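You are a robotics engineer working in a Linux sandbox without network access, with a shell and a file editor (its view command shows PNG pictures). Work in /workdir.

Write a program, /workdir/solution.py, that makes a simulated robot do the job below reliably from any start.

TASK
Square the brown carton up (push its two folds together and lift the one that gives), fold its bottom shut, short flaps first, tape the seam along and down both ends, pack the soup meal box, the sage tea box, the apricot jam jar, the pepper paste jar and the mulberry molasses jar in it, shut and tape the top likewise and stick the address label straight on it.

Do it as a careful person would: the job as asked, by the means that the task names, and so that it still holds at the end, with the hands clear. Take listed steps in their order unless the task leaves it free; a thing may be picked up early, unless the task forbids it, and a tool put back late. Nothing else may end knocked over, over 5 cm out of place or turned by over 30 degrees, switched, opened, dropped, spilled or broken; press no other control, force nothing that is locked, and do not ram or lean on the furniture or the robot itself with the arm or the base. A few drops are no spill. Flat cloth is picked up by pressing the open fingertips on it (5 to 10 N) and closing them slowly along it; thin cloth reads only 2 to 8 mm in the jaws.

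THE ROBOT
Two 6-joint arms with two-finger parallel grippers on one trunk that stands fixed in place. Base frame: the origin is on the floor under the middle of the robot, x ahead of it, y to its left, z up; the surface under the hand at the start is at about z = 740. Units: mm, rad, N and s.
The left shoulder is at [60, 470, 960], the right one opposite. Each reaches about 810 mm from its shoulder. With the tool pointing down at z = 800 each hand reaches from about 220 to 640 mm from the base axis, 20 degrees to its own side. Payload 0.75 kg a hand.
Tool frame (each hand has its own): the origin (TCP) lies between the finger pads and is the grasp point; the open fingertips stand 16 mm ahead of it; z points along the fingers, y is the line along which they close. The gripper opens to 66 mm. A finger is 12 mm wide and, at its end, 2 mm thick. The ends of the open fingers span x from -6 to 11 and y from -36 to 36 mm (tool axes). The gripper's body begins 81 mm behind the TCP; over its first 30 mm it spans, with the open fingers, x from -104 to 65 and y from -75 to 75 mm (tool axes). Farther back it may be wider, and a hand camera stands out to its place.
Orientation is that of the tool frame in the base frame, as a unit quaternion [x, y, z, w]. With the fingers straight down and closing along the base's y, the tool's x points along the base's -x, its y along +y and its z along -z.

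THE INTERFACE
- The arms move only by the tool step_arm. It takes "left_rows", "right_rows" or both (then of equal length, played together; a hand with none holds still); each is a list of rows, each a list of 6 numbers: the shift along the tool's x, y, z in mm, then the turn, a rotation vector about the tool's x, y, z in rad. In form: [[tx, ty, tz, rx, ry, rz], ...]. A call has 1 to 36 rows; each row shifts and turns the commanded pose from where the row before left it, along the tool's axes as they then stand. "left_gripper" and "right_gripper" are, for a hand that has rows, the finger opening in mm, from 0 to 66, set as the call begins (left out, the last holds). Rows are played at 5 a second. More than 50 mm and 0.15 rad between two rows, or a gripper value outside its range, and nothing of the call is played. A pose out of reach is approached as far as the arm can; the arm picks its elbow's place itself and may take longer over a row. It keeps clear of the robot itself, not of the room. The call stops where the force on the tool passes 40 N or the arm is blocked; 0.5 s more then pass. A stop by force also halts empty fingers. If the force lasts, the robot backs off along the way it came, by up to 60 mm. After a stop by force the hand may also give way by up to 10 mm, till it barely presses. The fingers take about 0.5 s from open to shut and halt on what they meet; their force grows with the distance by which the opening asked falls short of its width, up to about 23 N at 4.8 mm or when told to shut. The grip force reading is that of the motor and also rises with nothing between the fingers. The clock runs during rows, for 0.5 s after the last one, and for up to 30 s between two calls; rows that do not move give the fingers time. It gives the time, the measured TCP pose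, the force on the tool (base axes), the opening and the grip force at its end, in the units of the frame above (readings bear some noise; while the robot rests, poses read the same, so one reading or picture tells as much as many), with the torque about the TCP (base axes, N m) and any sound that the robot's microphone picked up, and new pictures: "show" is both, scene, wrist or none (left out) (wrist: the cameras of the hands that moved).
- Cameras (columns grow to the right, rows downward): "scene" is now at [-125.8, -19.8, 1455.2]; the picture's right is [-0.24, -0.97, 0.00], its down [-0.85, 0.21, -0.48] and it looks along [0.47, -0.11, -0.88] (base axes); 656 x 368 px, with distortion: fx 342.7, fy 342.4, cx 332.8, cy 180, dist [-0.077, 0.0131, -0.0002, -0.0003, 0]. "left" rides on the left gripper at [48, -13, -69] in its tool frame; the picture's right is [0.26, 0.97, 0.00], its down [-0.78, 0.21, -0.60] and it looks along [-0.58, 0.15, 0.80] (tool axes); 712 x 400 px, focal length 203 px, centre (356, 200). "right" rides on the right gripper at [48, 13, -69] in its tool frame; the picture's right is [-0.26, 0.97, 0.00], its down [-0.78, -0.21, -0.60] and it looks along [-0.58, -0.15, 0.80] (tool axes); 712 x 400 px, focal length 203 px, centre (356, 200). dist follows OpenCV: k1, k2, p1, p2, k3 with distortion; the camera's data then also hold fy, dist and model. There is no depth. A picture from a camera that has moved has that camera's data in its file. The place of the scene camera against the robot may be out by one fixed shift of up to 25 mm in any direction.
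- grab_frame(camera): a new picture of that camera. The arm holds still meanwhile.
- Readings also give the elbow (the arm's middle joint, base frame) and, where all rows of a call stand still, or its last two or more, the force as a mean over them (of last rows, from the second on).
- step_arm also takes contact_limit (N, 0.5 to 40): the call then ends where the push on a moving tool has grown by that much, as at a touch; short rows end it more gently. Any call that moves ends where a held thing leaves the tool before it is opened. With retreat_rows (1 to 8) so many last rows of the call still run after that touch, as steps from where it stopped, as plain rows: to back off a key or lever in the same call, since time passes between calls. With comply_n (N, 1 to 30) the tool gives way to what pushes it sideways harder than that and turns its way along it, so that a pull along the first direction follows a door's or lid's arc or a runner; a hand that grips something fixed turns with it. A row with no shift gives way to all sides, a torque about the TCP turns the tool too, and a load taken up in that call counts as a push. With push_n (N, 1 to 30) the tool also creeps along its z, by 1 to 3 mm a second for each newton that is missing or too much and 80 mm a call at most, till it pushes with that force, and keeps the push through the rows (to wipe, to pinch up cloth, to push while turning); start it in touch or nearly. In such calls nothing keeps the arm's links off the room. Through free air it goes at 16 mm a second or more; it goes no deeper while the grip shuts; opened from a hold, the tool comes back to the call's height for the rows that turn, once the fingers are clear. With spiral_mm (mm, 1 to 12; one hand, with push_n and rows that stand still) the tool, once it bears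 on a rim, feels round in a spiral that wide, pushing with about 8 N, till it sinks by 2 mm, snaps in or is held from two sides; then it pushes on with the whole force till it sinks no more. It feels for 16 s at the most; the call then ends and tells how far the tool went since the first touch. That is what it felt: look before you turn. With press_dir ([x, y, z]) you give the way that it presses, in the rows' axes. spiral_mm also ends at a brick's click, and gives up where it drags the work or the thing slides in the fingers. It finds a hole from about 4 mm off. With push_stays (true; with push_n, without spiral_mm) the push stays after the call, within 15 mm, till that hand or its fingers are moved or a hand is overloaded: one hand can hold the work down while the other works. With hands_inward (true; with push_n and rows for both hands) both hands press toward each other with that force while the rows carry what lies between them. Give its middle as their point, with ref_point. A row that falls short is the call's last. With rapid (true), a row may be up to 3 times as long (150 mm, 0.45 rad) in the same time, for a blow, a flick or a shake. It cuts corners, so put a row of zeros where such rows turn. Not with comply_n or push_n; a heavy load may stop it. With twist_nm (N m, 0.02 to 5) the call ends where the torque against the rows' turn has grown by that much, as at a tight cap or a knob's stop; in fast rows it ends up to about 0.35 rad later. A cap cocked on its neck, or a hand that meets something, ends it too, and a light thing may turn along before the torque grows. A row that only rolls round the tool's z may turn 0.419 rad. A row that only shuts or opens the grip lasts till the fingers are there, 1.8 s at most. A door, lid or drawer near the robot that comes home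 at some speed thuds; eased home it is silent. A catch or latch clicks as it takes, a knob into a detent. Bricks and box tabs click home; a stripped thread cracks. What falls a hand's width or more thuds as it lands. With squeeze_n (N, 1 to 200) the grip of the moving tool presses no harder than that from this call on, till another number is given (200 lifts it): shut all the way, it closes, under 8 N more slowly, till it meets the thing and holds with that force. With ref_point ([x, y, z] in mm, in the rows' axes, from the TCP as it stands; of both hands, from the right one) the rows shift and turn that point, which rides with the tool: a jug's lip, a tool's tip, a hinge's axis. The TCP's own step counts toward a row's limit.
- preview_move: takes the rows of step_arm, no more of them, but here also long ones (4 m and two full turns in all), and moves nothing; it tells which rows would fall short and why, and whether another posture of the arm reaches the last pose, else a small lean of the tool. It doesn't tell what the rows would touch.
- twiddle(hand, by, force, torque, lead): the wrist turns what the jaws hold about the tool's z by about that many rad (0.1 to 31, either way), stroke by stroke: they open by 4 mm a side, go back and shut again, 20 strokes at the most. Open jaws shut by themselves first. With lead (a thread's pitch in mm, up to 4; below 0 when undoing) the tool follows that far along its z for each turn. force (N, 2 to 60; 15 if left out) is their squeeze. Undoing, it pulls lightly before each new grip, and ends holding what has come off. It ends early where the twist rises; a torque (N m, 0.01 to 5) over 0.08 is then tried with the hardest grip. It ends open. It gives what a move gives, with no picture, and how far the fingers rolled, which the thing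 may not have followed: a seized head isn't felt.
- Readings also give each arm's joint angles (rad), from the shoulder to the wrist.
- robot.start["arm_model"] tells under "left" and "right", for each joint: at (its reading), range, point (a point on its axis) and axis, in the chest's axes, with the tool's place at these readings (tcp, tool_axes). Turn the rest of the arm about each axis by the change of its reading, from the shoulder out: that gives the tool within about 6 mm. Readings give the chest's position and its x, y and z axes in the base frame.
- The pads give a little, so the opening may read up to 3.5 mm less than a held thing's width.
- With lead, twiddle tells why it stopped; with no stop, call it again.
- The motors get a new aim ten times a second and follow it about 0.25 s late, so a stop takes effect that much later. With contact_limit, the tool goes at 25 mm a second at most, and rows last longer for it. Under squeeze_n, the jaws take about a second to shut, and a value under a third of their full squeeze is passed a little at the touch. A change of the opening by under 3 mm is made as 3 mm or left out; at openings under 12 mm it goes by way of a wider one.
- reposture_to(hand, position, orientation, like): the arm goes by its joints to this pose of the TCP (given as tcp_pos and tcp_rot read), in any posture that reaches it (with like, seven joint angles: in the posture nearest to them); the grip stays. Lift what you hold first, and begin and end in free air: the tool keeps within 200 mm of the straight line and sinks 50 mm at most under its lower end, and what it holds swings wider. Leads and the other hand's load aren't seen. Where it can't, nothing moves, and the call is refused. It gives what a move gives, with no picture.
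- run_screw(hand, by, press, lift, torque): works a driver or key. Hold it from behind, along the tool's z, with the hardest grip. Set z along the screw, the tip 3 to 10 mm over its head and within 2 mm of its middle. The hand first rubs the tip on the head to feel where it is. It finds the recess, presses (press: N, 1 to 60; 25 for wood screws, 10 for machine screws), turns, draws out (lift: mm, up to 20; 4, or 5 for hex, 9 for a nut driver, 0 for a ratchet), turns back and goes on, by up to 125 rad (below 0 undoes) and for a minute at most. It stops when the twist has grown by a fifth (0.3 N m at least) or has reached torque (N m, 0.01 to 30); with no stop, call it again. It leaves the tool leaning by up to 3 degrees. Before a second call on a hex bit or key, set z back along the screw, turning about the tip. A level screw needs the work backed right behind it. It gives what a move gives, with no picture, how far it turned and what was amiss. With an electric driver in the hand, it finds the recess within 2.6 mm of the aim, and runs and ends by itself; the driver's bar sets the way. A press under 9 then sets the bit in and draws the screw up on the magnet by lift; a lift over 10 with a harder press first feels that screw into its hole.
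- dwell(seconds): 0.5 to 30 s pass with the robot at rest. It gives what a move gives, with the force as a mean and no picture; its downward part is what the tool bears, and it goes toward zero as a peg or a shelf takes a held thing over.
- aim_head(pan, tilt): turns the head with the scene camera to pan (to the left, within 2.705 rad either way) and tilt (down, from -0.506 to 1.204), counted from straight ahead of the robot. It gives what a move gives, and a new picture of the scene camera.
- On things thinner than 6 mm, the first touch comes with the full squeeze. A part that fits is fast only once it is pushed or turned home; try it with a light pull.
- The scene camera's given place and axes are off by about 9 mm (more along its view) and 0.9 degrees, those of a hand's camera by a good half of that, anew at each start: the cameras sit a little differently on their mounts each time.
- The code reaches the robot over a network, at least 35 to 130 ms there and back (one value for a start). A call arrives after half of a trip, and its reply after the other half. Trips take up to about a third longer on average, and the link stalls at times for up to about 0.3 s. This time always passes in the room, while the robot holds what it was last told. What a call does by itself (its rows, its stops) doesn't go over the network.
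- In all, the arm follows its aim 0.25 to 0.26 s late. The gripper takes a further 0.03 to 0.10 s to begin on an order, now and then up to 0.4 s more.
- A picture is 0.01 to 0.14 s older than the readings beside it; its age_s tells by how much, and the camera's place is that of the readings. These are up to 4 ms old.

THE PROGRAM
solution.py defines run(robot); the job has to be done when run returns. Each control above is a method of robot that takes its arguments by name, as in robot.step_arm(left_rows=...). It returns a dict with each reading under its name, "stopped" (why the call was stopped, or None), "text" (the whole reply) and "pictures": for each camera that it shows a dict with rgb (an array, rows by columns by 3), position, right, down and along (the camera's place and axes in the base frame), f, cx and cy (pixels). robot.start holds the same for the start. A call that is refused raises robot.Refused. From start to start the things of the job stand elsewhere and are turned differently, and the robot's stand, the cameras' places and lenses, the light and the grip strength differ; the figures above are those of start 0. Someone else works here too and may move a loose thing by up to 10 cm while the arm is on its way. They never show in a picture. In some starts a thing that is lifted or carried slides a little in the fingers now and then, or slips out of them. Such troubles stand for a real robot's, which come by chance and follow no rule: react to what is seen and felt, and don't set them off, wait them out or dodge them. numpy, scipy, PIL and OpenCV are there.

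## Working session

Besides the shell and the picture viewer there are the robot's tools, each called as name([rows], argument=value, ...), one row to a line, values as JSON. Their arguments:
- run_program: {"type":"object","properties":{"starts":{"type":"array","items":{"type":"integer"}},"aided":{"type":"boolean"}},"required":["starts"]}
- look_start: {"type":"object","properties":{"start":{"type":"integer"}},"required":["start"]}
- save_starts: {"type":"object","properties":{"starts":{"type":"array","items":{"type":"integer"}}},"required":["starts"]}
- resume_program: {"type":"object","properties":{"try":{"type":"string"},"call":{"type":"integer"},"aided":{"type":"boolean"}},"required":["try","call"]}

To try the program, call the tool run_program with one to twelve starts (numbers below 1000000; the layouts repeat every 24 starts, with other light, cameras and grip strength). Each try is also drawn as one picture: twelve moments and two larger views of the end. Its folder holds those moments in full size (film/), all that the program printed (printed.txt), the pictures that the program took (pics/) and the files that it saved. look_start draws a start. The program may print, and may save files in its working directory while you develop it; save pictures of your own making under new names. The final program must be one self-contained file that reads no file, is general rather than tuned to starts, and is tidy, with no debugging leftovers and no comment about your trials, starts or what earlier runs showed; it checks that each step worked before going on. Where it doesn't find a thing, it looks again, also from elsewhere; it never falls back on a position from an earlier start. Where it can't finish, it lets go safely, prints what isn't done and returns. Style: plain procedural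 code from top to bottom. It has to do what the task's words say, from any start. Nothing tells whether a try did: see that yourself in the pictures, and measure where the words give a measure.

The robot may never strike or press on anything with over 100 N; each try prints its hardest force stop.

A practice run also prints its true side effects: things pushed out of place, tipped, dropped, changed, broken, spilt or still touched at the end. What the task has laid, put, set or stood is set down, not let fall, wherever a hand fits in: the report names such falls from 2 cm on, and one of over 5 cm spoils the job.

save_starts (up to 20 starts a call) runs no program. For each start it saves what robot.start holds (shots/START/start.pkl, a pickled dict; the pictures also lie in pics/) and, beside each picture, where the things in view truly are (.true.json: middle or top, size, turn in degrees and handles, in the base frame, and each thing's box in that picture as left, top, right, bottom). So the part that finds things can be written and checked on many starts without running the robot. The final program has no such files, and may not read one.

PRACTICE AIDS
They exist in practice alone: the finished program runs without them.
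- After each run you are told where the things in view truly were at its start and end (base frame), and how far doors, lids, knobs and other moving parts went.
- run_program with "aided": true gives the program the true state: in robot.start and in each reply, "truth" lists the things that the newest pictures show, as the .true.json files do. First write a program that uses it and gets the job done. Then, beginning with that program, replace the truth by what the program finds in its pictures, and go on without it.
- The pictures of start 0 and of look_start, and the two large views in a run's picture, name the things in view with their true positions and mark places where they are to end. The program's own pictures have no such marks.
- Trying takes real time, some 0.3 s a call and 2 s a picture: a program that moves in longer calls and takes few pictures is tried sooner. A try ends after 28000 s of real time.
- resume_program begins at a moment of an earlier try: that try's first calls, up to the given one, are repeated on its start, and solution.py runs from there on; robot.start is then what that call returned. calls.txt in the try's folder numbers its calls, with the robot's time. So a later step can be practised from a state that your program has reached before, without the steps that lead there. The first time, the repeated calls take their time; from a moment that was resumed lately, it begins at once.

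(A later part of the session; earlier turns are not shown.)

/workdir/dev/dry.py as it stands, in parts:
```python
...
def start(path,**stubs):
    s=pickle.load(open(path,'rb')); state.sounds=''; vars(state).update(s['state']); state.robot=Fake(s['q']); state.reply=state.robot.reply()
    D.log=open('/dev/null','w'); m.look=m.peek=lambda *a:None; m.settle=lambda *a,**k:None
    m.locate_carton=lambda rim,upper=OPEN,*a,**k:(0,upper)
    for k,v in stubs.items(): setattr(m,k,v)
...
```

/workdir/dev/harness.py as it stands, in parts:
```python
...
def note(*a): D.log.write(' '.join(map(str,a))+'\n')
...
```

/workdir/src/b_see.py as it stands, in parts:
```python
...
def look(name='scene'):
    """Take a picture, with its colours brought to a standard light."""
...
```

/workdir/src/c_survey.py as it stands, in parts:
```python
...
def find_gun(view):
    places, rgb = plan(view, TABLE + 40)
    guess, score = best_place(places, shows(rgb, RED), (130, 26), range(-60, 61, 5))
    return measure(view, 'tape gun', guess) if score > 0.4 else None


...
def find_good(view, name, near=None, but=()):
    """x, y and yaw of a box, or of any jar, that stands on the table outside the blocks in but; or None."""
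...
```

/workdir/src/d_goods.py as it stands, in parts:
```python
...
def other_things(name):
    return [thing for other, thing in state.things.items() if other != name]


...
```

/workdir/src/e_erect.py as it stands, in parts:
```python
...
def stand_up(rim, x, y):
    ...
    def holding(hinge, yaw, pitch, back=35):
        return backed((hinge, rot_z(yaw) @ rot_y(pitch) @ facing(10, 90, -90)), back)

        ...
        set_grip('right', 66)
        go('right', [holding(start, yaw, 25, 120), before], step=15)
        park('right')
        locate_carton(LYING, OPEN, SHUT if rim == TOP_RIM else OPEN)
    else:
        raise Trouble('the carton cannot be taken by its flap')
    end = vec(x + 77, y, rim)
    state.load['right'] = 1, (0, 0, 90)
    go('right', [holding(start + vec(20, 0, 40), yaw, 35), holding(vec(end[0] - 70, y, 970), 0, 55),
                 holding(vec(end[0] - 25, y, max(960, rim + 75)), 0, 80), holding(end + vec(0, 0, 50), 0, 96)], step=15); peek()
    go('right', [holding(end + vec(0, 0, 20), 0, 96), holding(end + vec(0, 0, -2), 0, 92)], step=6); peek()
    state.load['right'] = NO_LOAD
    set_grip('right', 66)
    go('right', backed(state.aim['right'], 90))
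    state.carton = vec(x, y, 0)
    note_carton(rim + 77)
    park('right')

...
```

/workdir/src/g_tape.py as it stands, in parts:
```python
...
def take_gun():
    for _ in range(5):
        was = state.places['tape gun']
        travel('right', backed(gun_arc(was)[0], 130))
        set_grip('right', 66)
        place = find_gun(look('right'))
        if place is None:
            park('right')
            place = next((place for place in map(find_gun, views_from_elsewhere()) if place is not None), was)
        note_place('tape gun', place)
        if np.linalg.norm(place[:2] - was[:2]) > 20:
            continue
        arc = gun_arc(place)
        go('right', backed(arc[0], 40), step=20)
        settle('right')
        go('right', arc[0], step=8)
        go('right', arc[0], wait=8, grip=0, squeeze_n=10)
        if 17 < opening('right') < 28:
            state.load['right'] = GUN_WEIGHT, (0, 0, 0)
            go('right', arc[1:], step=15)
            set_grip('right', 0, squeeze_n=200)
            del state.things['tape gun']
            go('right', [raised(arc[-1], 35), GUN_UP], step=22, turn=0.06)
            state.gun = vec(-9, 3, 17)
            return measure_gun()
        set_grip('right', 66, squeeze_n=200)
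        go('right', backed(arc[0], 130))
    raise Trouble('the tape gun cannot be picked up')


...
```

View /workdir/tmp/m.png

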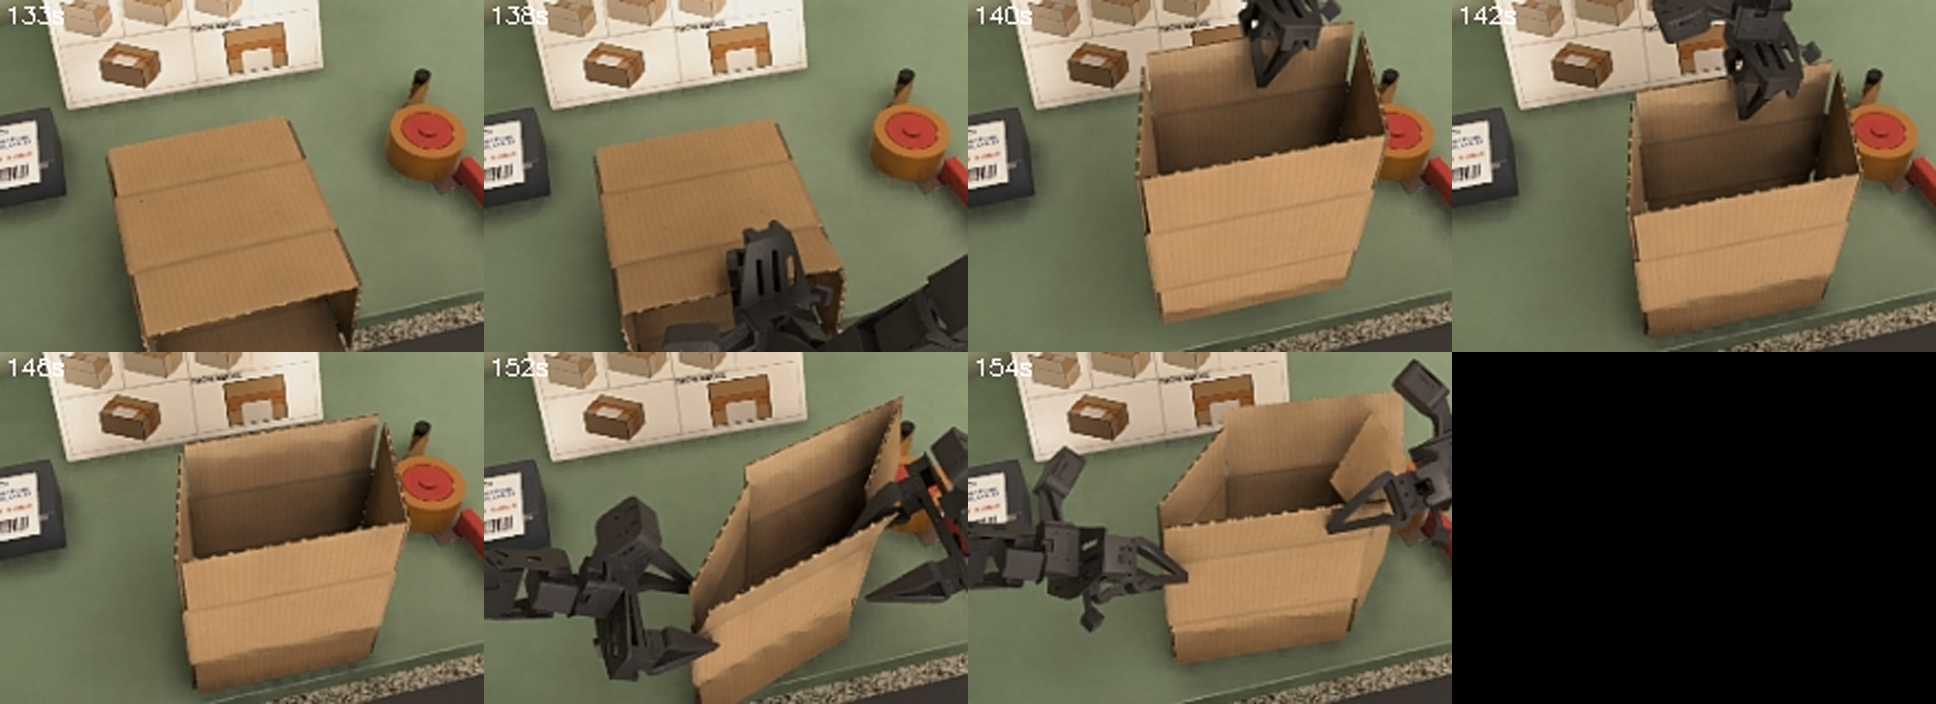

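```bash
cd /workdir; grep -h "skew" runs/13[1-9]*/log.txt runs/141*/log.txt | grep -v "\[5[0-9]\|\[90\|\[-[3-6]" | awk '{for(i=1;i<=NF;i++) if($i=="skew") printf "%s ",$(i+1)}'; echo; awk '/== pack: call 432/,/== pack: call 468/' runs/141_start7/log.txt | grep -v "lag\|swing\|set_grip" | cut -c1-150; cat src/d_goods.py src/h_pack.py
```

```text
3 -3 0 1 2 -0 1 3 -4 2 0 1 0 1 0 0 0 2 1 1 1 1 1 -0 1 2 0 0 1 0 2 1 1 1 2 -4 1 0 1 0 3 -10 
== pack: call 432
#435 pick_up.look
#436 pick_up.look C[416, -14, 792] y-87 t90 fB90 fT-48 lB89 lT-51 lW89
#437 pack.pick_up l[573 336 835] F[1 0 2] w66
#438 pack.pick_up l[574 336 828] F[1 0 2] w66
#439 pack.pick_up l[575 335 788] F[-6  2  2] w66
#442 pack.pick_up l[568 336 890] F[ 1  0 -3] w66
#444 pick_up.look
#445 pick_up.look C[416, -14, 792] y-87 t90 fB90 fT-48 lB89 lT-51 lW89
#448 views_from_elsewhere.look C[416, -14, 792] y-87 t90
#450 pick_up.look
#451 pick_up.look C[416, -14, 792] y-87 t90 bB90 fB90 fT-48 lB89 lT-51 lW89
#452 pack.pick_up l[498 324 835] F[-6  2  0] w66
#453 pack.pick_up l[500 323 830] F[ 1 -1  2] w66
#454 pack.pick_up l[500 323 789] F[-2  0  2] w66
#456 stow.carry l[387 144 968] F[-7  5 -3] w51
#457 stow.carry l[306  17 967] F[-6 10 -4] w51
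#458 pack.stow l[305   1 897] F[ 0 -1  1] w51
#459 stow.settle l[306   4 896] F[  7 -10  -3] w51
#460 stow.settle l[306   3 898] F[-5 10 -1] w51
#461 pack.stow l[306   5 812] F[  7 -10  -3] w51
#462 pack.stow l[303   3 796] F[-1 -2  3] w51
#463 stow.look C[416, -14, 792] y-87 t90 bB90 bT-45 bW90 fB90 fT-48 lT-51 lW89 rB89 rT-51 rW89
#465 pack.stow l[305  17 941] F[-2  0 -3] w62
#467 views_from_elsewhere.look C[415, -10, 792] y-88 t90
      share 0.94
      carton [336. -13.   3.] skew 1 [-44. -50. -49. -50.] cerr ?
#468 is_packed.look C[415, -10, 792] y-88 t90
== pack: call 468


# ---------------------------------------------------------------- picking and placing

PITCHES = 0, 10, 20, 30, 40, -10, -20
PACKING_ROOM = block((350, -22), 0, (140, 175), TABLE + 150)  # what the open carton takes up while it is packed


def holding_pose(name, x, y, floor, yaw, pitch):
    """The hand's pose round one of the goods that stands at x, y on a floor."""
    return vec(x, y, floor + (50 if name in JARS else 25 + 16 * (cos(pitch) - 1) + 6 * abs(sin(pitch)))), facing(yaw, pitch)


def merit(hand, name, pose):
    """How much room the open hand has on its way in to a pose; negative if it cannot get there."""
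    way = [backed(pose, by) for by in (0, 30, 60, 100)]
    if not reachable(hand, way + [raised(pose, 120)]):
        return -100
    joints = inverse(hand, pose)
    return min(22, *(clearance(hull(step), [name]) for step in way)) - 2 * abs(joints[3]) - abs(joints[5])


def grasp_yaws(name):
    return range(-180, 180, 15) if name in JARS else state.places[name][2] + vec(-90, 90)


def best_grasp(hand, name, pitches):
    """The merit, yaw and pitch of the best way to take a thing."""
    return max((merit(hand, name, holding_pose(name, *state.places[name][:2], TABLE, yaw, pitch)) - 0.15 * abs(pitch - pitches[0]),
                yaw, pitch) for pitch in pitches for yaw in grasp_yaws(name))


def packing_pitch(name):
    return 5 if name in JARS else 20


def packing_merit(name, x, y, yaw):
    """The merit of taking one of the goods from a place when the open carton stands ready for it."""
    pose = holding_pose(name, x, y, TABLE, yaw, packing_pitch(name))
    return min(merit('left', name, pose), gap(hull(pose), PACKING_ROOM))


def other_things(name):
    return [thing for other, thing in state.things.items() if other != name]


def find_again(name):
    """Look all over the table for one of the goods that is not where it was."""
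    park('left', 'right')
    for view in views_from_elsewhere():
        place = find_good(view, name, but=other_things(name))
        if place is not None:
            return note_place(name, place)
    raise Trouble(f'the {name} is nowhere to be seen')


def is_holding(hand, name):
    return abs(opening(hand) - GOODS[name][0] + 1) < 5


def pick_up(hand, name, pitches):
    """Take one of the goods off the table; tells the pitch at which it is held, or None if it cannot be had."""
    for _ in range(5):
        worth, yaw, pitch = best_grasp(hand, name, pitches)
        if worth < -5:
            return None
        was = state.places[name]
        travel(hand, backed(holding_pose(name, *was[:2], TABLE, yaw, pitch), 100))
        if opening(hand) < 64:
            set_grip(hand, 66)
        place = find_good(look(hand), name, was, other_things(name))
        if place is None:
            find_again(name)
            continue
        note_place(name, place)
        turn = 0 if name in JARS else wrap(place[2] - was[2], 180)
        pose = holding_pose(name, *place[:2], TABLE, yaw + turn, pitch)
        if np.linalg.norm(place[:2] - was[:2]) > 20 or abs(turn) > 15 or not reachable(hand, [pose], room=0.03):
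            continue
        go(hand, backed(pose, 45), step=25)
        settle(hand)
        go(hand, backed(pose, 38), step=5)
        if not go(hand, pose, step=5, contact_limit=12):
            set_grip(hand, 0)
            if is_holding(hand, name):
                state.load[hand] = 1.5 if name in JARS else 0.5, (0, 0, 0)
                return pitch
            set_grip(hand, 66)
        go(hand, backed(pose, 100), step=20)
    raise Trouble(f'the {name} cannot be picked up')


def carry(hand, name, pose):
    """Take what the hand holds to just above a pose, no higher than need be; tells if it is still held."""
    start, joints = pose_now(hand), joints_now(hand)
    load = circle(28, -50) if name in JARS else circle(48, -20)
    turn = wrap(heading(pose[1][:, 1]) - heading(start[1][:, 1]))
    for height, whole in itertools.product(range(30, 220, 15), (turn, turn - 360 * np.sign(turn))):
        way = [(vec(*(start[0] + part * (pose[0] - start[0]))[:2], start[0][2] + height), rot_z(part * whole) @ start[1])
               for part in np.linspace(0, 1, 25)]
        way[-1] = way[-1][0], pose[1]
        if (way[-1][0][2] > pose[0][2] + 25 and reachable(hand, way, joints, 0.03)
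                and min(clearance(np.vstack([hull(step, 52), step[0] + load]), [name]) for step in way) > 10):
            go(hand, way, step=25)
            return is_holding(hand, name)
    raise Trouble(f'there is no way to carry the {name}')


def set_down(hand, pose):
    """Lower what the hand holds to a pose, let go and withdraw."""
    go(hand, raised(pose, 24), step=15)
    settle(hand)
    go(hand, raised(pose, 16), step=4)
    go(hand, raised(pose, -2), step=4, contact_limit=8)
    state.load[hand] = NO_LOAD
    set_grip(hand, 62)
    go(hand, raised(state.aim[hand], 75), step=15)


def parking_place(hand, name, pitch, xs, ys):
    """x, y and the hand's yaw at a place, far left if it can be, where one of the goods is easy to put and to take."""
    things = other_things(name) + [block(state.places[box], state.places[box][2], (62, 15), 0)
                                   for box in BOXES if box != name and box in state.things]
    width, length, _ = GOODS[name]
    ring = np.array([(x * length / 2, y * width / 2, 0) for x in (-1, -0.5, 0, 0.5, 1) for y in (-1, 0, 1)])
    best = -5, *state.places[name][:2], heading(pose_now(hand)[1][:, 1]) - 90
    for x, y in sorted(itertools.product(xs, ys), key=lambda spot: -SIDE[hand] * spot[1] - 0.3 * spot[0]):
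        for yaw in (-90, -60, -30, 0, -120, 30, -150, 60, 180, 90) if x > state.table_front + 55 else ():
            if min(beside(placed(ring, x, y, yaw), thing).min() for thing in things) > 14:
                pose = holding_pose(name, x, y, TABLE, yaw, pitch)
                later = packing_merit(name, x, y, yaw) if hand == 'left' else merit('left', name, pose) + 10
                best = max(best, (min(merit(hand, name, pose), max(later, 0)), x, y, yaw))
        if best[0] > 13:
            break
    return best[1:]


def shift_good(hand, name):
    """Move one of the goods out of the way: the left hand to the left, the right hand to where the left can take it."""
    pitch = pick_up(hand, name, PITCHES)
    if pitch is not None:
        area = ((range(260, 581, 20), np.arange(state.table_left - 62, 212, -15)) if hand == 'left'
                else (range(280, 461, 20), range(-40, 101, 20)))
        x, y, yaw = parking_place(hand, name, pitch, *area)
        pose = holding_pose(name, x, y, TABLE, yaw, pitch)
        if carry(hand, name, pose):
            set_down(hand, pose)
            note_place(name, (x, y, yaw + 90))
        else:
            find_again(name)


def shift_any(names):
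    """Move whichever of these goods is easiest to get at."""
    worth, name = max((best_grasp('left', name, PITCHES)[0], name) for name in names)
    if worth > -3:
        shift_good('left', name)
    else:
        park('left')
        shift_good('right', name)
        park('right')


def hemmed_in(name):
    """One of the goods that is hard to take or, if it cannot be moved itself, its two nearest neighbours."""
    if best_grasp('left', name, PITCHES)[0] > -3:
        return [name]
    return sorted((other for other in GOODS if other in state.things),
                  key=lambda other: np.linalg.norm((state.places[other] - state.places[name])[:2]))[1:3] or [name]


def clear_goods():
    """Move the goods out of the way of the work on the carton, to where the left hand can take them."""
    for _ in range(12):
        astray = [name for name in GOODS if state.places[name][1] < 208]
        hemmed = [name for name in GOODS if max(packing_merit(name, *state.places[name][:2], yaw) for yaw in grasp_yaws(name)) < 2]
        if not astray + hemmed:
            break
        shift_any(astray or hemmed_in(hemmed[0]))
    if astray:
        raise Trouble('the goods cannot be moved out of the way')
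    park('left')


# ---------------------------------------------------------------- packing

FLOOR = TABLE + 7
# Where each of the goods goes down into the carton, where it is set down, and the yaw of the hand.
STOWAGE = {'soup meal box': ((0, -45), (0, -64, FLOOR), -90), 'sage tea box': ((0, -45), (0, -64, FLOOR + 28), -90),
           'apricot jam jar': ((0, 55), (0, 80, FLOOR), 90), 'pepper paste jar': ((28, 20), (40, 23, FLOOR), 0),
           'mulberry molasses jar': ((-29, 20), (-30, 22, FLOOR), 180)}


def push_carton(hand, y, flaps):
    """Slide the carton along the table with two fingertips on its end wall."""
    s, start = SIDE[hand], state.carton

    def aim(part, off=0, force=0):
        place = start + part * (vec(start[0], y, 0) - start)
        pose = tip_at(placed(vec(0, s * (113 + off), TABLE + 55), *place), facing(place[2] - 90 * s, 70))
        return pressing(hand, pose, vec(0, -s * force, 0))

    travel(hand, raised(aim(0, 95), 40))
    set_grip(hand, 66)
    go(hand, [aim(0, 60), aim(0, 10)], step=15)
    go(hand, [aim(part, 0, 2) for part in np.linspace(0, 1, 6)], step=8)
    go(hand, [aim(1, 60), raised(aim(1, 95), 40)], step=15)
    state.carton = vec(start[0], y, 0)
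    note_carton(TOP_RIM + 40, 70)
    park(hand)
    locate_carton(TOP_RIM, flaps, loose=10)


def stow(name, pitch):
    """Carry what the left hand holds into the carton; tells if it stayed in the fingers till it was over the carton."""
    def held(x, y, floor):
        return holding_pose(name, *placed(vec(x, y, floor), *state.carton), state.carton[2] + yaw, pitch)

    entry, (x, y, floor), yaw = STOWAGE[name]
    if not carry('left', name, held(entry[0], entry[1] + 15, TOP_RIM)):
        return False
    go('left', held(*entry, TOP_RIM + 8), step=15)
    settle('left')
    if is_holding('left', name) and not go('left', [held(*entry, floor + 18), held(x, y, floor + 16)], step=8):
        go('left', held(x, y, floor - 3), step=4, contact_limit=8); peek()
    state.load['left'] = NO_LOAD
    set_grip('left', 62)
    go('left', [raised(state.aim['left'], 40), held(entry[0], entry[1] + 15, TOP_RIM + 50)], step=15)
    return True


def is_packed(name):
    """Whether the top of one of the goods shows at its place in the carton."""
    x, y, floor = STOWAGE[name][1]
    _, rgb = plan(look(), floor + GOODS[name][2], placed(vec(x, y, 0), *state.carton)[:2], (20, 20))
    return np.any([shows(rgb, colour) for colour in ([GOLD] if name in JARS else [CREAM, WHITE, SAGE])], 0).mean() > 0.2


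def pack(name):
    """Put one of the goods into the open carton."""
    for _ in range(5):
        pitch = pick_up('left', name, [packing_pitch(name)])
        if pitch is None:
            shift_any(hemmed_in(name))
            continue
        stowed = stow(name, pitch)
        state.load['left'] = NO_LOAD
        park('left')
        locate_carton(TOP_RIM, SPREAD, loose=10)
        if stowed and is_packed(name):
            del state.things[name]
            return
        find_again(name)
    raise Trouble(f'the {name} cannot be packed')
```

```bash
cd /workdir; python3 - <<'E'
s=open('src/e_erect.py').read()
s=s.replace('''holding(vec(end[0] - 70, y, 970), 0, 55),
                 holding(vec(end[0] - 25, y, max(960, rim + 75)), 0, 80), holding(end + vec(0, 0, 50), 0, 96)], step=15); peek()''',
'''holding(vec(end[0] - 70, start[1], 970), yaw, 55),
                 holding(vec(end[0] - 25, start[1], max(960, rim + 75)), yaw, 80), holding(end + vec(0, 0, 50), 0, 96)], step=15); peek()''')
open('src/e_erect.py','w').write(s)
s=open('src/d_goods.py').read()
s=s.replace('''        if not go(hand, pose, step=5, contact_limit=12):
''','''        if not go(hand, pose, step=5, contact_limit=12):
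            note('      arrival', name, place.round(), find_good(look(hand), name, place, other_things(name)))
''')
open('src/d_goods.py','w').write(s)
s=open('src/g_tape.py').read()
s=s.replace('''        go('right', arc[0], step=8)
''','''        go('right', arc[0], step=8)
        note('      arrival gun', place.round(), find_gun(look('right')))
''')
open('src/g_tape.py','w').write(s)
E
cat src/i_label.py
```

```text
# ---------------------------------------------------------------- the label

LID_LEVEL = TOP_RIM + 4
# The label as it hangs from the fingers, about the middle of its held end.
HANGING = np.array([[(xa, -38.5, za), (xb, -38.5, zb), (xb, 38.5, zb), (xa, 38.5, za)]
                    for (xa, za), (xb, zb) in itertools.pairwise(((0, 0), (35, -14), (68, -33), (100, -54)))])


def label_goal():
    """Where the label belongs: lengthwise on the far half of the top."""
    return vec(*placed(vec(29, 0, 0), *state.carton)[:2], state.carton[2] - 90)


def label_grip(place, height, askew, dip=0):
    """The left hand's pose at the near end of a label whose far end is where it would be if it lay flat at place."""
    frame = rot_z(place[2]) @ rot_y(dip)
    end = placed(vec(57 - np.sqrt(114 ** 2 - np.clip(height - LID_LEVEL, 0, 54) ** 2), 0, height), *place)
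    return tip_at(end + 13 * frame[:, 0], frame @ facing(askew, 75, -90))


def take_label():
    """Pinch the end of the label that stands out from its feeder and peel it off; tells how askew it is held."""
    def way(place, askew):
        return [shifted(label_grip(place, TABLE + 76, askew), rot_z(place[2]) @ vec(-back, 0, up))
                for back, up in ((55, 70), (25, 0), (0, 0), (3, 20), (15, 45), (50, 140))]

    def room(askew):
        if not reachable('left', way(was, askew), posture, 0.06):
            return -100
        return min(8, *(clearance(hull(pose, 36), ['label']) for pose in way(was, askew))) + 0.01 * askew

    posture = vec(1.1, 0.8, 1.6, 1.2, -1, 0.7)
    for _ in range(4):
        was = find_anywhere('label', find_label)
        askew = max(range(-10, -66, -5), key=room)
        travel('left', way(was, askew)[0], posture)
        set_grip('left', 66)
        place = find_label(look('left'))
        if place is not None and (np.abs(place - was) < (15, 15, 6)).all():
            _, before, at, *peel = way(place, askew)
            go('left', before, step=12, grip=36)
            settle('left')
            go('left', at, step=5)
            set_grip('left', 0)
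            go('left', peel, step=5)
            return askew
        park('left')
    raise Trouble('the label cannot be taken')


def lay_label(askew):
    """Hold the label over its place, line it up by the right hand's camera and lower it; tells if it was in hand."""
    def model(figures):
        x, y, yaw, height, twist = figures
        return [(view, placed(HANGING @ rot_x(twist).T + vec(-43, 0, LID_LEVEL + height), x, y, yaw), PAPER)]

    short = next((by for by in range(0, 120, 20) if reachable(
        'left', [label_grip(label_goal() + vec(8, by - 8, -3), LID_LEVEL + 6, askew, 8)], room=0.03)), 120)
    if short:
        park('left')
        push_carton('right', state.carton[1] + short + 15, SHUT)
    goal = aim = label_goal()
    travel('left', label_grip(aim, LID_LEVEL + 120, askew))
    above = vec(*goal[:2], LID_LEVEL + 45)
    travel('right', looking('right', above + vec(0, -50, 190), above, vec(0, -1, 0)))
    set_grip('right', 66)
    for _ in range(4):
        go('left', label_grip(aim, LID_LEVEL + 72, askew), step=6)
        settle('left')
        view = look('right')
        seen, share = max((fit(model, (*goal + vec(0, 0, turn), 76, -0.26 * askew), (15, 15, 10, 4, 4), (18, 9, 4, 3))
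                           for turn in (0, -15, 15)), key=lambda result: result[1])
        note('hanging', seen[:3] - goal, seen[3:], share)
        if share < 0.4:
            return False
        aim = aim - (seen[:3] - goal)
        if (np.abs(seen[:3] - goal) < (4, 6, 2)).all():
            break
    go('left', [label_grip(aim, LID_LEVEL + height, askew, dip) for height, dip in ((54, 0), (40, 0), (25, 3), (15, 6), (6, 8))],
       step=3)
    return True


def press_label():
    """Dab the label down with the right hand, let the left one slip out from under it, and rub it all over."""
    def aim(along, height=0, force=0):
        pose = tip_at(placed(vec(along, 0, LID_LEVEL + height), *goal), facing(goal[2] + 180, 35))
        return pressing('right', pose, vec(0, 0, -force))

    def dab(*spots):
        go('right', [aim(along, *stage) for along in spots for stage in ((18,), (0,), (0, 8), (0, 8), (18,))][:-1], step=5)

    goal = label_goal()
    travel('right', aim(45, 60))
    set_grip('right', 44)
    dab(45, 15, -15)
    pose, away = state.aim['left'], -rot_z(goal[2])[:, 0]
    go('left', raised(pose, 6), step=3, grip=14, wait=3)
    go('left', [shifted(pose, back * away + vec(0, 0, up)) for back, up in ((12, 8), (40, 12))], step=2)
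    go('left', shifted(pose, 70 * away + vec(0, 0, 80)), step=15)
    go('right', aim(-15, 18), step=6)
    dab(-33, -49)
    hold = hold_shut(TOP_RIM, 90)
    for width, end in itertools.product((22, 58), (1, -1)):
        go('right', [raised(pose_now('right'), 15), aim(-10 * end, 18)], step=10, grip=width)
        go('right', [aim(-10 * end), aim(-10 * end, 0, 5), aim(56 * end, 0, 5)], step=5)
    go('right', raised(pose_now('right'), 70), step=10)
    lift_off(hold)
    park('right')


def stick_label():
    locate_carton(TOP_RIM, SHUT)
    for _ in range(3):
        if lay_label(take_label()):
            break
        park('right', 'left')
    else:
        raise Trouble('the label does not stay in the fingers')
    press_label()
    locate_carton(TOP_RIM, SHUT)
    view, goal = look(), label_goal()
    seen, share = fit(lambda f: [(view, placed(LABEL + vec(0, 0, LID_LEVEL - LABEL[0, 0, 2]), *f), PAPER)],
                      goal, (12, 12, 8), (10, 6, 3))
    note('label', seen - goal, share)
    if share < 0.5 or (np.abs(seen - goal) > (15, 40, 7)).any():
        raise Trouble('the label does not sit straight on the top')
```

run_program(starts=[9,10,11,24,25,26], aided=true)

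```text
start 9: the program ran to its end; ended at 1266 s after 640 calls; force stops 0; side effects: none; picture: runs/142_start9/film.png
truly, at the start (base frame, mm): brown carton middle [445.0, -75.0, 742.0], turned -90.0 degrees; soup meal box middle [422.0, 96.0, 754.0], turned 0.0 degrees; brown carton inside top [400.0, -75.0, 818.0], turned -90.0 degrees; sage tea box middle [455.0, 210.0, 753.0], turned -90.0 degrees; apricot jam jar middle [349.0, 120.0, 770.0], turned 83.0 degrees; pepper paste jar middle [490.0, 285.0, 770.0], turned 82.0 degrees; mulberry molasses jar middle [343.0, 239.0, 770.0], turned -113.0 degrees; address label middle [570.0, 135.0, 815.0], turned -90.0 degrees; brown carton left bottom flap middle [360.0, -40.0, 748.0], turned to 0.0 degrees (shut 90.0, open 0.0); brown carton front bottom flap middle [356.0, -75.0, 742.0], turned to 0.0 degrees (shut 90.0, open 0.0); brown carton left wall middle [445.0, -40.0, 748.0], turned to 2.0 degrees (shut 90.0, open 0.0); brown carton back bottom flap middle [356.0, -225.0, 751.0], turned to 0.0 degrees (shut 90.0, open 0.0); brown carton back wall middle [445.0, -225.0, 751.0], turned to 178.0 degrees (shut 90.0, open 0.0); brown carton left top flap middle [530.0, -40.0, 748.0], turned to 0.0 degrees (shut 90.0, open 0.0); brown carton front top flap middle [534.0, -75.0, 742.0], turned to 0.0 degrees (shut 90.0, open 0.0); label feeder middle [596.0, 135.0, 777.0], turned -90.0 degrees
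truly, at the end (base frame, mm): brown carton middle [425.0, -177.0, 792.0], turned -91.0 degrees; address label middle [378.0, -173.0, 845.0], turned 180.0 degrees; brown carton right top flap middle [347.0, -251.0, 839.0], turned to 90.0 degrees (shut 90.0, open 0.0); brown carton right wall middle [347.0, -289.0, 792.0], turned to 89.5 degrees (shut 90.0, open 0.0); red tape gun middle [472.0, -454.0, 769.0], turned 9.0 degrees; brown carton back top flap middle [309.0, -177.0, 843.0], turned to 90.3 degrees (shut 90.0, open 0.0)
truly, parts that move: brown carton left bottom flap turns from 90 (shut) to 0 (open) degrees: 0 at the start, 0 to 109 on the way, 89.7 at the end; brown carton front bottom flap turns from 90 (shut) to 0 (open) degrees: 0 at the start, 0 to 90.3 on the way, 90 at the end; brown carton left wall turns from 90 (shut) to 0 (open) degrees: 2 at the start, 2 to 135.1 on the way, 89.5 at the end; brown carton back bottom flap turns from 90 (shut) to 0 (open) degrees: 0 at the start, -16.5 to 90.3 on the way, 90 at the end; brown carton back wall turns from 90 (shut) to 0 (open) degrees: 178 at the start, 45 to 178 on the way, 90.5 at the end; brown carton left top flap turns from 90 (shut) to 0 (open) degrees: 0 at the start, -104.3 to 108.9 on the way, 90 at the end; brown carton front top flap turns from 90 (shut) to 0 (open) degrees: 0 at the start, -98.7 to 90.3 on the way, 90.3 at the end; brown carton back top flap turns from 90 (shut) to 0 (open) degrees: 0 at the start, -95.2 to 90.3 on the way, 90.3 at the end
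get_ready 3 calibrate 48 survey 49 clear_goods 147 square_up 203 stand_bottom_up 215 fold_shut 252 tape 315 turn_over 333 stand_top_up 345 spread_flaps 367 pack 388 pack 408 pack 428 pack 448 pack 471 push_carton 478 fold_shut 526 tape 589 stick_label 637

start 10: the program ran to its end; ended at 1202 s after 602 calls; force stops 0; side effects: none; picture: runs/142_start10/film.png
truly, at the start (base frame, mm): brown carton middle [380.0, -197.0, 742.0], turned -94.0 degrees; soup meal box middle [477.0, 59.0, 754.0], turned 40.0 degrees; brown carton inside top [336.0, -194.0, 818.0], turned -94.0 degrees; sage tea box middle [525.0, 180.0, 753.0], turned 80.0 degrees; apricot jam jar middle [367.0, 8.0, 770.0], turned -179.0 degrees; pepper paste jar middle [310.0, 116.0, 770.0], turned 78.0 degrees; mulberry molasses jar middle [322.0, 264.0, 770.0], turned -172.0 degrees; address label middle [603.0, 50.0, 815.0], turned -117.0 degrees; brown carton left wall middle [383.0, -162.0, 748.0], turned to 2.0 degrees (shut 90.0, open 0.0); brown carton left top flap middle [467.0, -168.0, 748.0], turned to 0.0 degrees (shut 90.0, open 0.0); brown carton front top flap middle [469.0, -203.0, 742.0], turned to 0.0 degrees (shut 90.0, open 0.0); brown carton back wall middle [369.0, -346.0, 751.0], turned to 178.0 degrees (shut 90.0, open 0.0); brown carton left bottom flap middle [298.0, -156.0, 748.0], turned to 0.0 degrees (shut 90.0, open 0.0); brown carton front bottom flap middle [291.0, -190.0, 742.0], turned to 0.0 degrees (shut 90.0, open 0.0); brown carton back top flap middle [458.0, -353.0, 751.0], turned to 0.0 degrees (shut 90.0, open 0.0); brown carton back bottom flap middle [280.0, -340.0, 751.0], turned to 0.0 degrees (shut 90.0, open 0.0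)
truly, at the end (base frame, mm): brown carton middle [431.0, -170.0, 792.0], turned -89.0 degrees; address label middle [382.0, -165.0, 845.0], turned -179.0 degrees; brown carton right top flap middle [355.0, -245.0, 839.0], turned to 90.0 degrees (shut 90.0, open 0.0); brown carton right wall middle [355.0, -283.0, 792.0], turned to 89.9 degrees (shut 90.0, open 0.0); red tape gun middle [472.0, -556.0, 769.0], turned 9.0 degrees; brown carton back top flap middle [315.0, -172.0, 843.0], turned to 90.3 degrees (shut 90.0, open 0.0)
truly, parts that move: brown carton left wall turns from 90 (shut) to 0 (open) degrees: 2 at the start, 2 to 135.1 on the way, 89.9 at the end; brown carton left top flap turns from 90 (shut) to 0 (open) degrees: 0 at the start, -103 to 107.4 on the way, 90 at the end; brown carton front top flap turns from 90 (shut) to 0 (open) degrees: 0 at the start, -98.7 to 90.3 on the way, 90.3 at the end; brown carton back wall turns from 90 (shut) to 0 (open) degrees: 178 at the start, 45 to 178 on the way, 90.1 at the end; brown carton left bottom flap turns from 90 (shut) to 0 (open) degrees: 0 at the start, 0 to 107.3 on the way, 89.7 at the end; brown carton front bottom flap turns from 90 (shut) to 0 (open) degrees: 0 at the start, 0 to 90.3 on the way, 90 at the end; brown carton back top flap turns from 90 (shut) to 0 (open) degrees: 0 at the start, -94.5 to 90.3 on the way, 90.3 at the end; brown carton back bottom flap turns from 90 (shut) to 0 (open) degrees: 0 at the start, -16.2 to 90.3 on the way, 90 at the end
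#182 fold_short_flaps.both l[ 307 -113  938] F[-2  2  1] w37 r[ 309 -277  942] F[-2  0  2] w35 STOP stopped in row 3 (right hand): the held thing left the tool; the comma
#194 fold_shut.bend_long_flaps r[ 396 -209  976] F[-1 -1  2] w0 STOP stopped in row 12 (left hand): the held thing left the tool; the comma
get_ready 3 calibrate 48 survey 49 clear_goods 116 square_up 160 stand_bottom_up 172 fold_shut 211 tape 275 turn_over 293 stand_top_up 305 spread_flaps 327 pack 348 pack 368 pack 388 pack 408 pack 429 push_carton 436 fold_shut 483 tape 546 stick_label 600

start 11: the program ran to its end; ended at 1165 s after 585 calls; force stops 0; side effects: none; picture: runs/142_start11/film.png
truly, at the start (base frame, mm): brown carton middle [320.0, -176.0, 742.0], turned -88.0 degrees; soup meal box middle [420.0, 26.0, 754.0], turned -98.0 degrees; brown carton inside top [276.0, -177.0, 818.0], turned -88.0 degrees; sage tea box middle [310.0, 174.0, 753.0], turned 0.0 degrees; apricot jam jar middle [442.0, 292.0, 770.0], turned 111.0 degrees; pepper paste jar middle [297.0, 272.0, 770.0], turned -96.0 degrees; mulberry molasses jar middle [291.0, 52.0, 770.0], turned -47.0 degrees; address label middle [541.0, 67.0, 815.0], turned -92.0 degrees; brown carton left wall middle [319.0, -140.0, 748.0], turned to 2.0 degrees (shut 90.0, open 0.0); brown carton left top flap middle [404.0, -138.0, 748.0], turned to 0.0 degrees (shut 90.0, open 0.0); brown carton left bottom flap middle [234.0, -143.0, 748.0], turned to 0.0 degrees (shut 90.0, open 0.0); brown carton front top flap middle [409.0, -173.0, 742.0], turned to 0.0 degrees (shut 90.0, open 0.0); brown carton front bottom flap middle [232.0, -178.0, 742.0], turned to 0.0 degrees (shut 90.0, open 0.0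); brown carton back wall middle [325.0, -325.0, 751.0], turned to 178.0 degrees (shut 90.0, open 0.0); brown carton back top flap middle [414.0, -322.0, 751.0], turned to 0.0 degrees (shut 90.0, open 0.0); brown carton back bottom flap middle [237.0, -328.0, 751.0], turned to 0.0 degrees (shut 90.0, open 0.0)
truly, at the end (base frame, mm): brown carton middle [428.0, -178.0, 792.0], turned -89.0 degrees; address label middle [382.0, -174.0, 845.0], turned -179.0 degrees; red tape gun middle [419.0, -503.0, 769.0], turned 10.0 degrees; brown carton right top flap middle [352.0, -253.0, 839.0], turned to 90.0 degrees (shut 90.0, open 0.0); brown carton right wall middle [353.0, -291.0, 792.0], turned to 89.6 degrees (shut 90.0, open 0.0); brown carton back top flap middle [313.0, -180.0, 843.0], turned to 90.3 degrees (shut 90.0, open 0.0)
truly, parts that move: brown carton left wall turns from 90 (shut) to 0 (open) degrees: 2 at the start, 2 to 135.1 on the way, 89.6 at the end; brown carton left top flap turns from 90 (shut) to 0 (open) degrees: 0 at the start, -103.1 to 106.3 on the way, 90 at the end; brown carton left bottom flap turns from 90 (shut) to 0 (open) degrees: 0 at the start, 0 to 106 on the way, 89.7 at the end; brown carton front top flap turns from 90 (shut) to 0 (open) degrees: 0 at the start, -101.5 to 90.3 on the way, 90.3 at the end; brown carton front bottom flap turns from 90 (shut) to 0 (open) degrees: 0 at the start, 0 to 90.3 on the way, 90 at the end; brown carton back wall turns from 90 (shut) to 0 (open) degrees: 178 at the start, 45 to 178 on the way, 90.4 at the end; brown carton back top flap turns from 90 (shut) to 0 (open) degrees: 0 at the start, -93.7 to 90.3 on the way, 90.3 at the end; brown carton back bottom flap turns from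 90 (shut) to 0 (open) degrees: 0 at the start, -16.7 to 90.3 on the way, 90 at the end
#170 fold_short_flaps.both l[ 305 -111  934] F[-1  4  1] w26 r[ 308 -277  937] F[-1 -1  1] w28 STOP stopped in row 4 (left hand): the held thing left the tool; the comman
#443 fold_short_flaps.both l[307 -96 860] F[-1  5  2] w25 r[ 307 -263  862] F[-1 -2 -1] w24 STOP stopped in row 4 (right hand): the held thing left the tool; the comma
get_ready 3 calibrate 48 survey 49 clear_goods 103 square_up 146 stand_bottom_up 158 fold_shut 196 tape 260 turn_over 278 stand_top_up 290 spread_flaps 312 pack 332 pack 352 pack 372 pack 392 pack 413 push_carton 420 fold_shut 468 tape 531 stick_label 582

start 24: the program ran to its end; ended at 1276 s after 662 calls; force stops 0; side effects: none; picture: runs/142_start24/film.png
truly, at the start (base frame, mm): brown carton middle [395.0, -225.0, 742.0], turned -90.0 degrees; soup meal box middle [424.0, 32.0, 754.0], turned -46.0 degrees; brown carton inside top [350.0, -225.0, 818.0], turned -90.0 degrees; sage tea box middle [385.0, 181.0, 753.0], turned 118.0 degrees; apricot jam jar middle [268.0, 204.0, 770.0], turned 156.0 degrees; pepper paste jar middle [531.0, 94.0, 770.0], turned 77.0 degrees; mulberry molasses jar middle [290.0, 120.0, 770.0], turned -90.0 degrees; address label middle [520.0, -15.0, 815.0], turned -90.0 degrees; brown carton left wall middle [395.0, -190.0, 748.0], turned to 2.0 degrees (shut 90.0, open 0.0); brown carton left bottom flap middle [310.0, -190.0, 748.0], turned to 0.0 degrees (shut 90.0, open 0.0); brown carton front bottom flap middle [306.0, -225.0, 742.0], turned to 0.0 degrees (shut 90.0, open 0.0); label feeder middle [546.0, -15.0, 777.0], turned -90.0 degrees; brown carton left top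 flap middle [480.0, -190.0, 748.0], turned to 0.0 degrees (shut 90.0, open 0.0); brown carton front top flap middle [484.0, -225.0, 742.0], turned to 0.0 degrees (shut 90.0, open 0.0); brown carton back wall middle [395.0, -375.0, 751.0], turned to 178.0 degrees (shut 90.0, open 0.0); brown carton back bottom flap middle [306.0, -375.0, 751.0], turned to 0.0 degrees (shut 90.0, open 0.0)
truly, at the end (base frame, mm): brown carton middle [420.0, -179.0, 792.0], turned -89.0 degrees; address label middle [376.0, -173.0, 845.0], turned 180.0 degrees; red tape gun middle [425.0, -607.0, 769.0], turned 9.0 degrees; brown carton right top flap middle [344.0, -254.0, 839.0], turned to 90.0 degrees (shut 90.0, open 0.0); brown carton right wall middle [344.0, -292.0, 792.0], turned to 89.8 degrees (shut 90.0, open 0.0); brown carton back top flap middle [305.0, -181.0, 843.0], turned to 90.3 degrees (shut 90.0, open 0.0)
truly, parts that move: brown carton left wall turns from 90 (shut) to 0 (open) degrees: 2 at the start, 2 to 135.1 on the way, 89.8 at the end; brown carton left bottom flap turns from 90 (shut) to 0 (open) degrees: 0 at the start, 0 to 109.8 on the way, 89.7 at the end; brown carton front bottom flap turns from 90 (shut) to 0 (open) degrees: 0 at the start, -0.6 to 90.3 on the way, 90 at the end; brown carton left top flap turns from 90 (shut) to 0 (open) degrees: 0 at the start, -104.7 to 109.3 on the way, 90 at the end; brown carton front top flap turns from 90 (shut) to 0 (open) degrees: 0 at the start, -99.9 to 90.3 on the way, 90.3 at the end; brown carton back wall turns from 90 (shut) to 0 (open) degrees: 178 at the start, 45 to 178 on the way, 90.2 at the end; brown carton back bottom flap turns from 90 (shut) to 0 (open) degrees: 0 at the start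, -16.2 to 90.3 on the way, 90 at the end; brown carton back top flap turns from 90 (shut) to 0 (open) degrees: 0 at the start, -97.1 to 90.3 on the way, 90.3 at the end
#236 fold_short_flaps.both l[ 312 -109  936] F[-1  3  1] w26 r[ 315 -274  938] F[-2 -1  2] w26 STOP stopped in row 4 (right hand): the held thing left the tool; the comma
#237 fold_short_flaps.both l[ 313 -109  936] F[-2  4  1] w26 r[ 315 -274  938] F[-2 -2  2] w27 STOP stopped in row 5 (left hand): the held thing left the tool; the comman
#516 fold_short_flaps.both l[307 -95 861] F[-2  4  3] w25 r[ 307 -262  860] F[ 0 -1  0] w24 STOP stopped in row 4 (right hand): the held thing left the tool; the comma
get_ready 3 calibrate 48 survey 49 clear_goods 152 square_up 212 stand_bottom_up 224 fold_shut 263 tape 327 turn_over 345 stand_top_up 357 spread_flaps 379 pack 401 pack 424 pack 444 pack 465 pack 486 push_carton 493 fold_shut 542 tape 605 stick_label 659

start 25: the program ran to its end; ended at 1212 s after 596 calls; force stops 0; side effects: none; picture: runs/142_start25/film.png
truly, at the start (base frame, mm): brown carton middle [395.0, -125.0, 742.0], turned -90.0 degrees; soup meal box middle [389.0, 46.0, 754.0], turned 100.0 degrees; brown carton inside top [350.0, -125.0, 818.0], turned -90.0 degrees; sage tea box middle [405.0, 160.0, 753.0], turned -90.0 degrees; apricot jam jar middle [375.0, 254.0, 770.0], turned 74.0 degrees; pepper paste jar middle [564.0, -27.0, 770.0], turned -94.0 degrees; mulberry molasses jar middle [284.0, 251.0, 770.0], turned -175.0 degrees; address label middle [520.0, 85.0, 815.0], turned -90.0 degrees; brown carton left bottom flap middle [310.0, -90.0, 748.0], turned to 0.0 degrees (shut 90.0, open 0.0); brown carton front bottom flap middle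 [306.0, -125.0, 742.0], turned to 0.0 degrees (shut 90.0, open 0.0); brown carton left wall middle [395.0, -90.0, 748.0], turned to 2.0 degrees (shut 90.0, open 0.0); brown carton back bottom flap middle [306.0, -275.0, 751.0], turned to 0.0 degrees (shut 90.0, open 0.0); brown carton back wall middle [395.0, -275.0, 751.0], turned to 178.0 degrees (shut 90.0, open 0.0); label feeder middle [546.0, 85.0, 777.0], turned -90.0 degrees; brown carton left top flap middle [480.0, -90.0, 748.0], turned to 0.0 degrees (shut 90.0, open 0.0); brown carton front top flap middle [484.0, -125.0, 742.0], turned to 0.0 degrees (shut 90.0, open 0.0)
truly, at the end (base frame, mm): brown carton middle [429.0, -171.0, 792.0], turned -87.0 degrees; address label middle [382.0, -168.0, 845.0], turned -177.0 degrees; red tape gun middle [421.0, -501.0, 769.0], turned 9.0 degrees; brown carton right top flap middle [355.0, -248.0, 839.0], turned to 90.0 degrees (shut 90.0, open 0.0); brown carton right wall middle [357.0, -287.0, 792.0], turned to 89.8 degrees (shut 90.0, open 0.0); brown carton back top flap middle [313.0, -177.0, 843.0], turned to 90.3 degrees (shut 90.0, open 0.0)
truly, parts that move: brown carton left bottom flap turns from 90 (shut) to 0 (open) degrees: 0 at the start, 0 to 108.9 on the way, 89.7 at the end; brown carton front bottom flap turns from 90 (shut) to 0 (open) degrees: 0 at the start, 0 to 90.3 on the way, 90 at the end; brown carton left wall turns from 90 (shut) to 0 (open) degrees: 2 at the start, 2 to 135.1 on the way, 89.8 at the end; brown carton back bottom flap turns from 90 (shut) to 0 (open) degrees: 0 at the start, -16.5 to 90.3 on the way, 90 at the end; brown carton back wall turns from 90 (shut) to 0 (open) degrees: 178 at the start, 45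 to 178 on the way, 90.2 at the end; brown carton left top flap turns from 90 (shut) to 0 (open) degrees: 0 at the start, -103.7 to 109.9 on the way, 90 at the end; brown carton front top flap turns from 90 (shut) to 0 (open) degrees: 0 at the start, -99.1 to 90.3 on the way, 90.3 at the end; brown carton back top flap turns from 90 (shut) to 0 (open) degrees: 0 at the start, -95 to 90.3 on the way, 90.3 at the end
#183 fold_short_flaps.both l[ 305 -109  936] F[0 3 1] w24 r[ 309 -274  937] F[-1 -2  1] w24 STOP stopped in row 4 (left hand): the held thing left the tool; the comman
get_ready 3 calibrate 48 survey 49 clear_goods 116 square_up 159 stand_bottom_up 171 fold_shut 209 tape 274 turn_over 292 stand_top_up 304 spread_flaps 326 pack 346 pack 366 pack 388 pack 408 pack 429 push_carton 436 fold_shut 483 tape 547 stick_label 594

start 26: the program ran to its end; ended at 595 s after 294 calls; force stops 0; side effects: pc carton front top is still touched; picture: runs/142_start26/film.png
truly, at the start (base frame, mm): brown carton middle [462.0, -178.0, 742.0], turned -61.0 degrees; soup meal box middle [467.0, 75.0, 754.0], turned 82.0 degrees; brown carton inside top [423.0, -200.0, 818.0], turned -61.0 degrees; sage tea box middle [364.0, 56.0, 753.0], turned 161.0 degrees; apricot jam jar middle [447.0, 167.0, 770.0], turned -81.0 degrees; pepper paste jar middle [564.0, 270.0, 770.0], turned 8.0 degrees; mulberry molasses jar middle [408.0, 289.0, 770.0], turned -156.0 degrees; address label middle [646.0, 110.0, 815.0], turned -62.0 degrees; label feeder middle [669.0, 122.0, 777.0], turned -62.0 degrees; brown carton left bottom flap middle [371.0, -189.0, 748.0], turned to 0.0 degrees (shut 90.0, open 0.0); brown carton left wall middle [445.0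, -147.0, 748.0], turned to 2.0 degrees (shut 90.0, open 0.0); brown carton front bottom flap middle [385.0, -221.0, 742.0], turned to 0.0 degrees (shut 90.0, open 0.0); brown carton left top flap middle [519.0, -106.0, 748.0], turned to 0.0 degrees (shut 90.0, open 0.0); brown carton front top flap middle [540.0, -135.0, 742.0], turned to 0.0 degrees (shut 90.0, open 0.0); brown carton back bottom flap middle [458.0, -352.0, 751.0], turned to 0.0 degrees (shut 90.0, open 0.0)
truly, at the end (base frame, mm): brown carton middle [386.0, -189.0, 898.0], turned -92.0 degrees; soup meal box middle [487.0, 429.0, 754.0], turned 89.0 degrees; brown carton inside top [426.0, -190.0, 819.0], turned -92.0 degrees; sage tea box middle [388.0, 429.0, 753.0], turned -90.0 degrees; apricot jam jar middle [588.0, 431.0, 770.0], turned -35.0 degrees; pepper paste jar middle [564.0, 270.0, 770.0], turned 8.0 degrees; mulberry molasses jar middle [376.0, 343.0, 770.0], turned -161.0 degrees; address label middle [646.0, 110.0, 815.0], turned -62.0 degrees; brown carton front top flap middle [299.0, -185.0, 913.0], turned to -16.1 degrees (shut 90.0, open 0.0); brown carton right top flap middle [292.0, -297.0, 826.0], turned to -0.0 degrees (shut 90.0, open 0.0); brown carton front bottom flap middle [434.0, -191.0, 857.0], turned to 90.2 degrees (shut 90.0, open 0.0); brown carton left top flap middle [302.0, -74.0, 826.0], turned to 0.0 degrees (shut 90.0, open 0.0); brown carton back top flap middle [289.0, -186.0, 750.0], turned to 1.2 degrees (shut 90.0, open 0.0); brown carton right bottom flap middle [425.0, -265.0, 818.0], turned to 89.9 degrees (shut 90.0, open 0.0); brown carton left wall middle [386.0, -77.0, 821.0], turned to 89.4 degrees (shut 90.0, open 0.0); brown carton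 left bottom flap middle [431.0, -118.0, 819.0], turned to 89.9 degrees (shut 90.0, open 0.0)
truly, parts that move: brown carton left bottom flap turns from 90 (shut) to 0 (open) degrees: 0 at the start, 0 to 109.8 on the way, 89.9 at the end; brown carton left wall turns from 90 (shut) to 0 (open) degrees: 2 at the start, 2 to 135 on the way, 89.4 at the end; brown carton front bottom flap turns from 90 (shut) to 0 (open) degrees: 0 at the start, 0 to 90.3 on the way, 90.2 at the end; brown carton left top flap turns from 90 (shut) to 0 (open) degrees: 0 at the start, 0 to 0 on the way, 0 at the end; brown carton front top flap turns from 90 (shut) to 0 (open) degrees: 0 at the start, -16.1 to 3.7 on the way, -16.1 at the end; brown carton back bottom flap turns from 90 (shut) to 0 (open) degrees: 0 at the start, -16.7 to 90.3 on the way, 90.2 at the end; brown carton back top flap turns from 90 (shut) to 0 (open) degrees: 0 at the start, 0 to 7.1 on the way, 1.2 at the end; brown carton back wall turns from 90 (shut) to 0 (open) degrees: 178 at the start, 45 to 178 on the way, 90.6 at the end
#181 fold_short_flaps.both l[ 338 -114  939] F[0 2 1] w27 r[ 343 -278  935] F[-1 -1  1] w26 STOP stopped in row 4 (right hand): the held thing left the tool; the comma
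FAILED stand_top_up Trouble("a place is out of the right arm's reach") [('stand_top_up', 26), ('stand_up', 125), ('go', 322), ('_logged', 114), ('move', 281), ('orders_for', 271)]
get_ready 3 calibrate 49 survey 50 clear_goods 99 square_up 157 stand_bottom_up 169 fold_shut 207 tape 270 turn_over 288 failed 293
```

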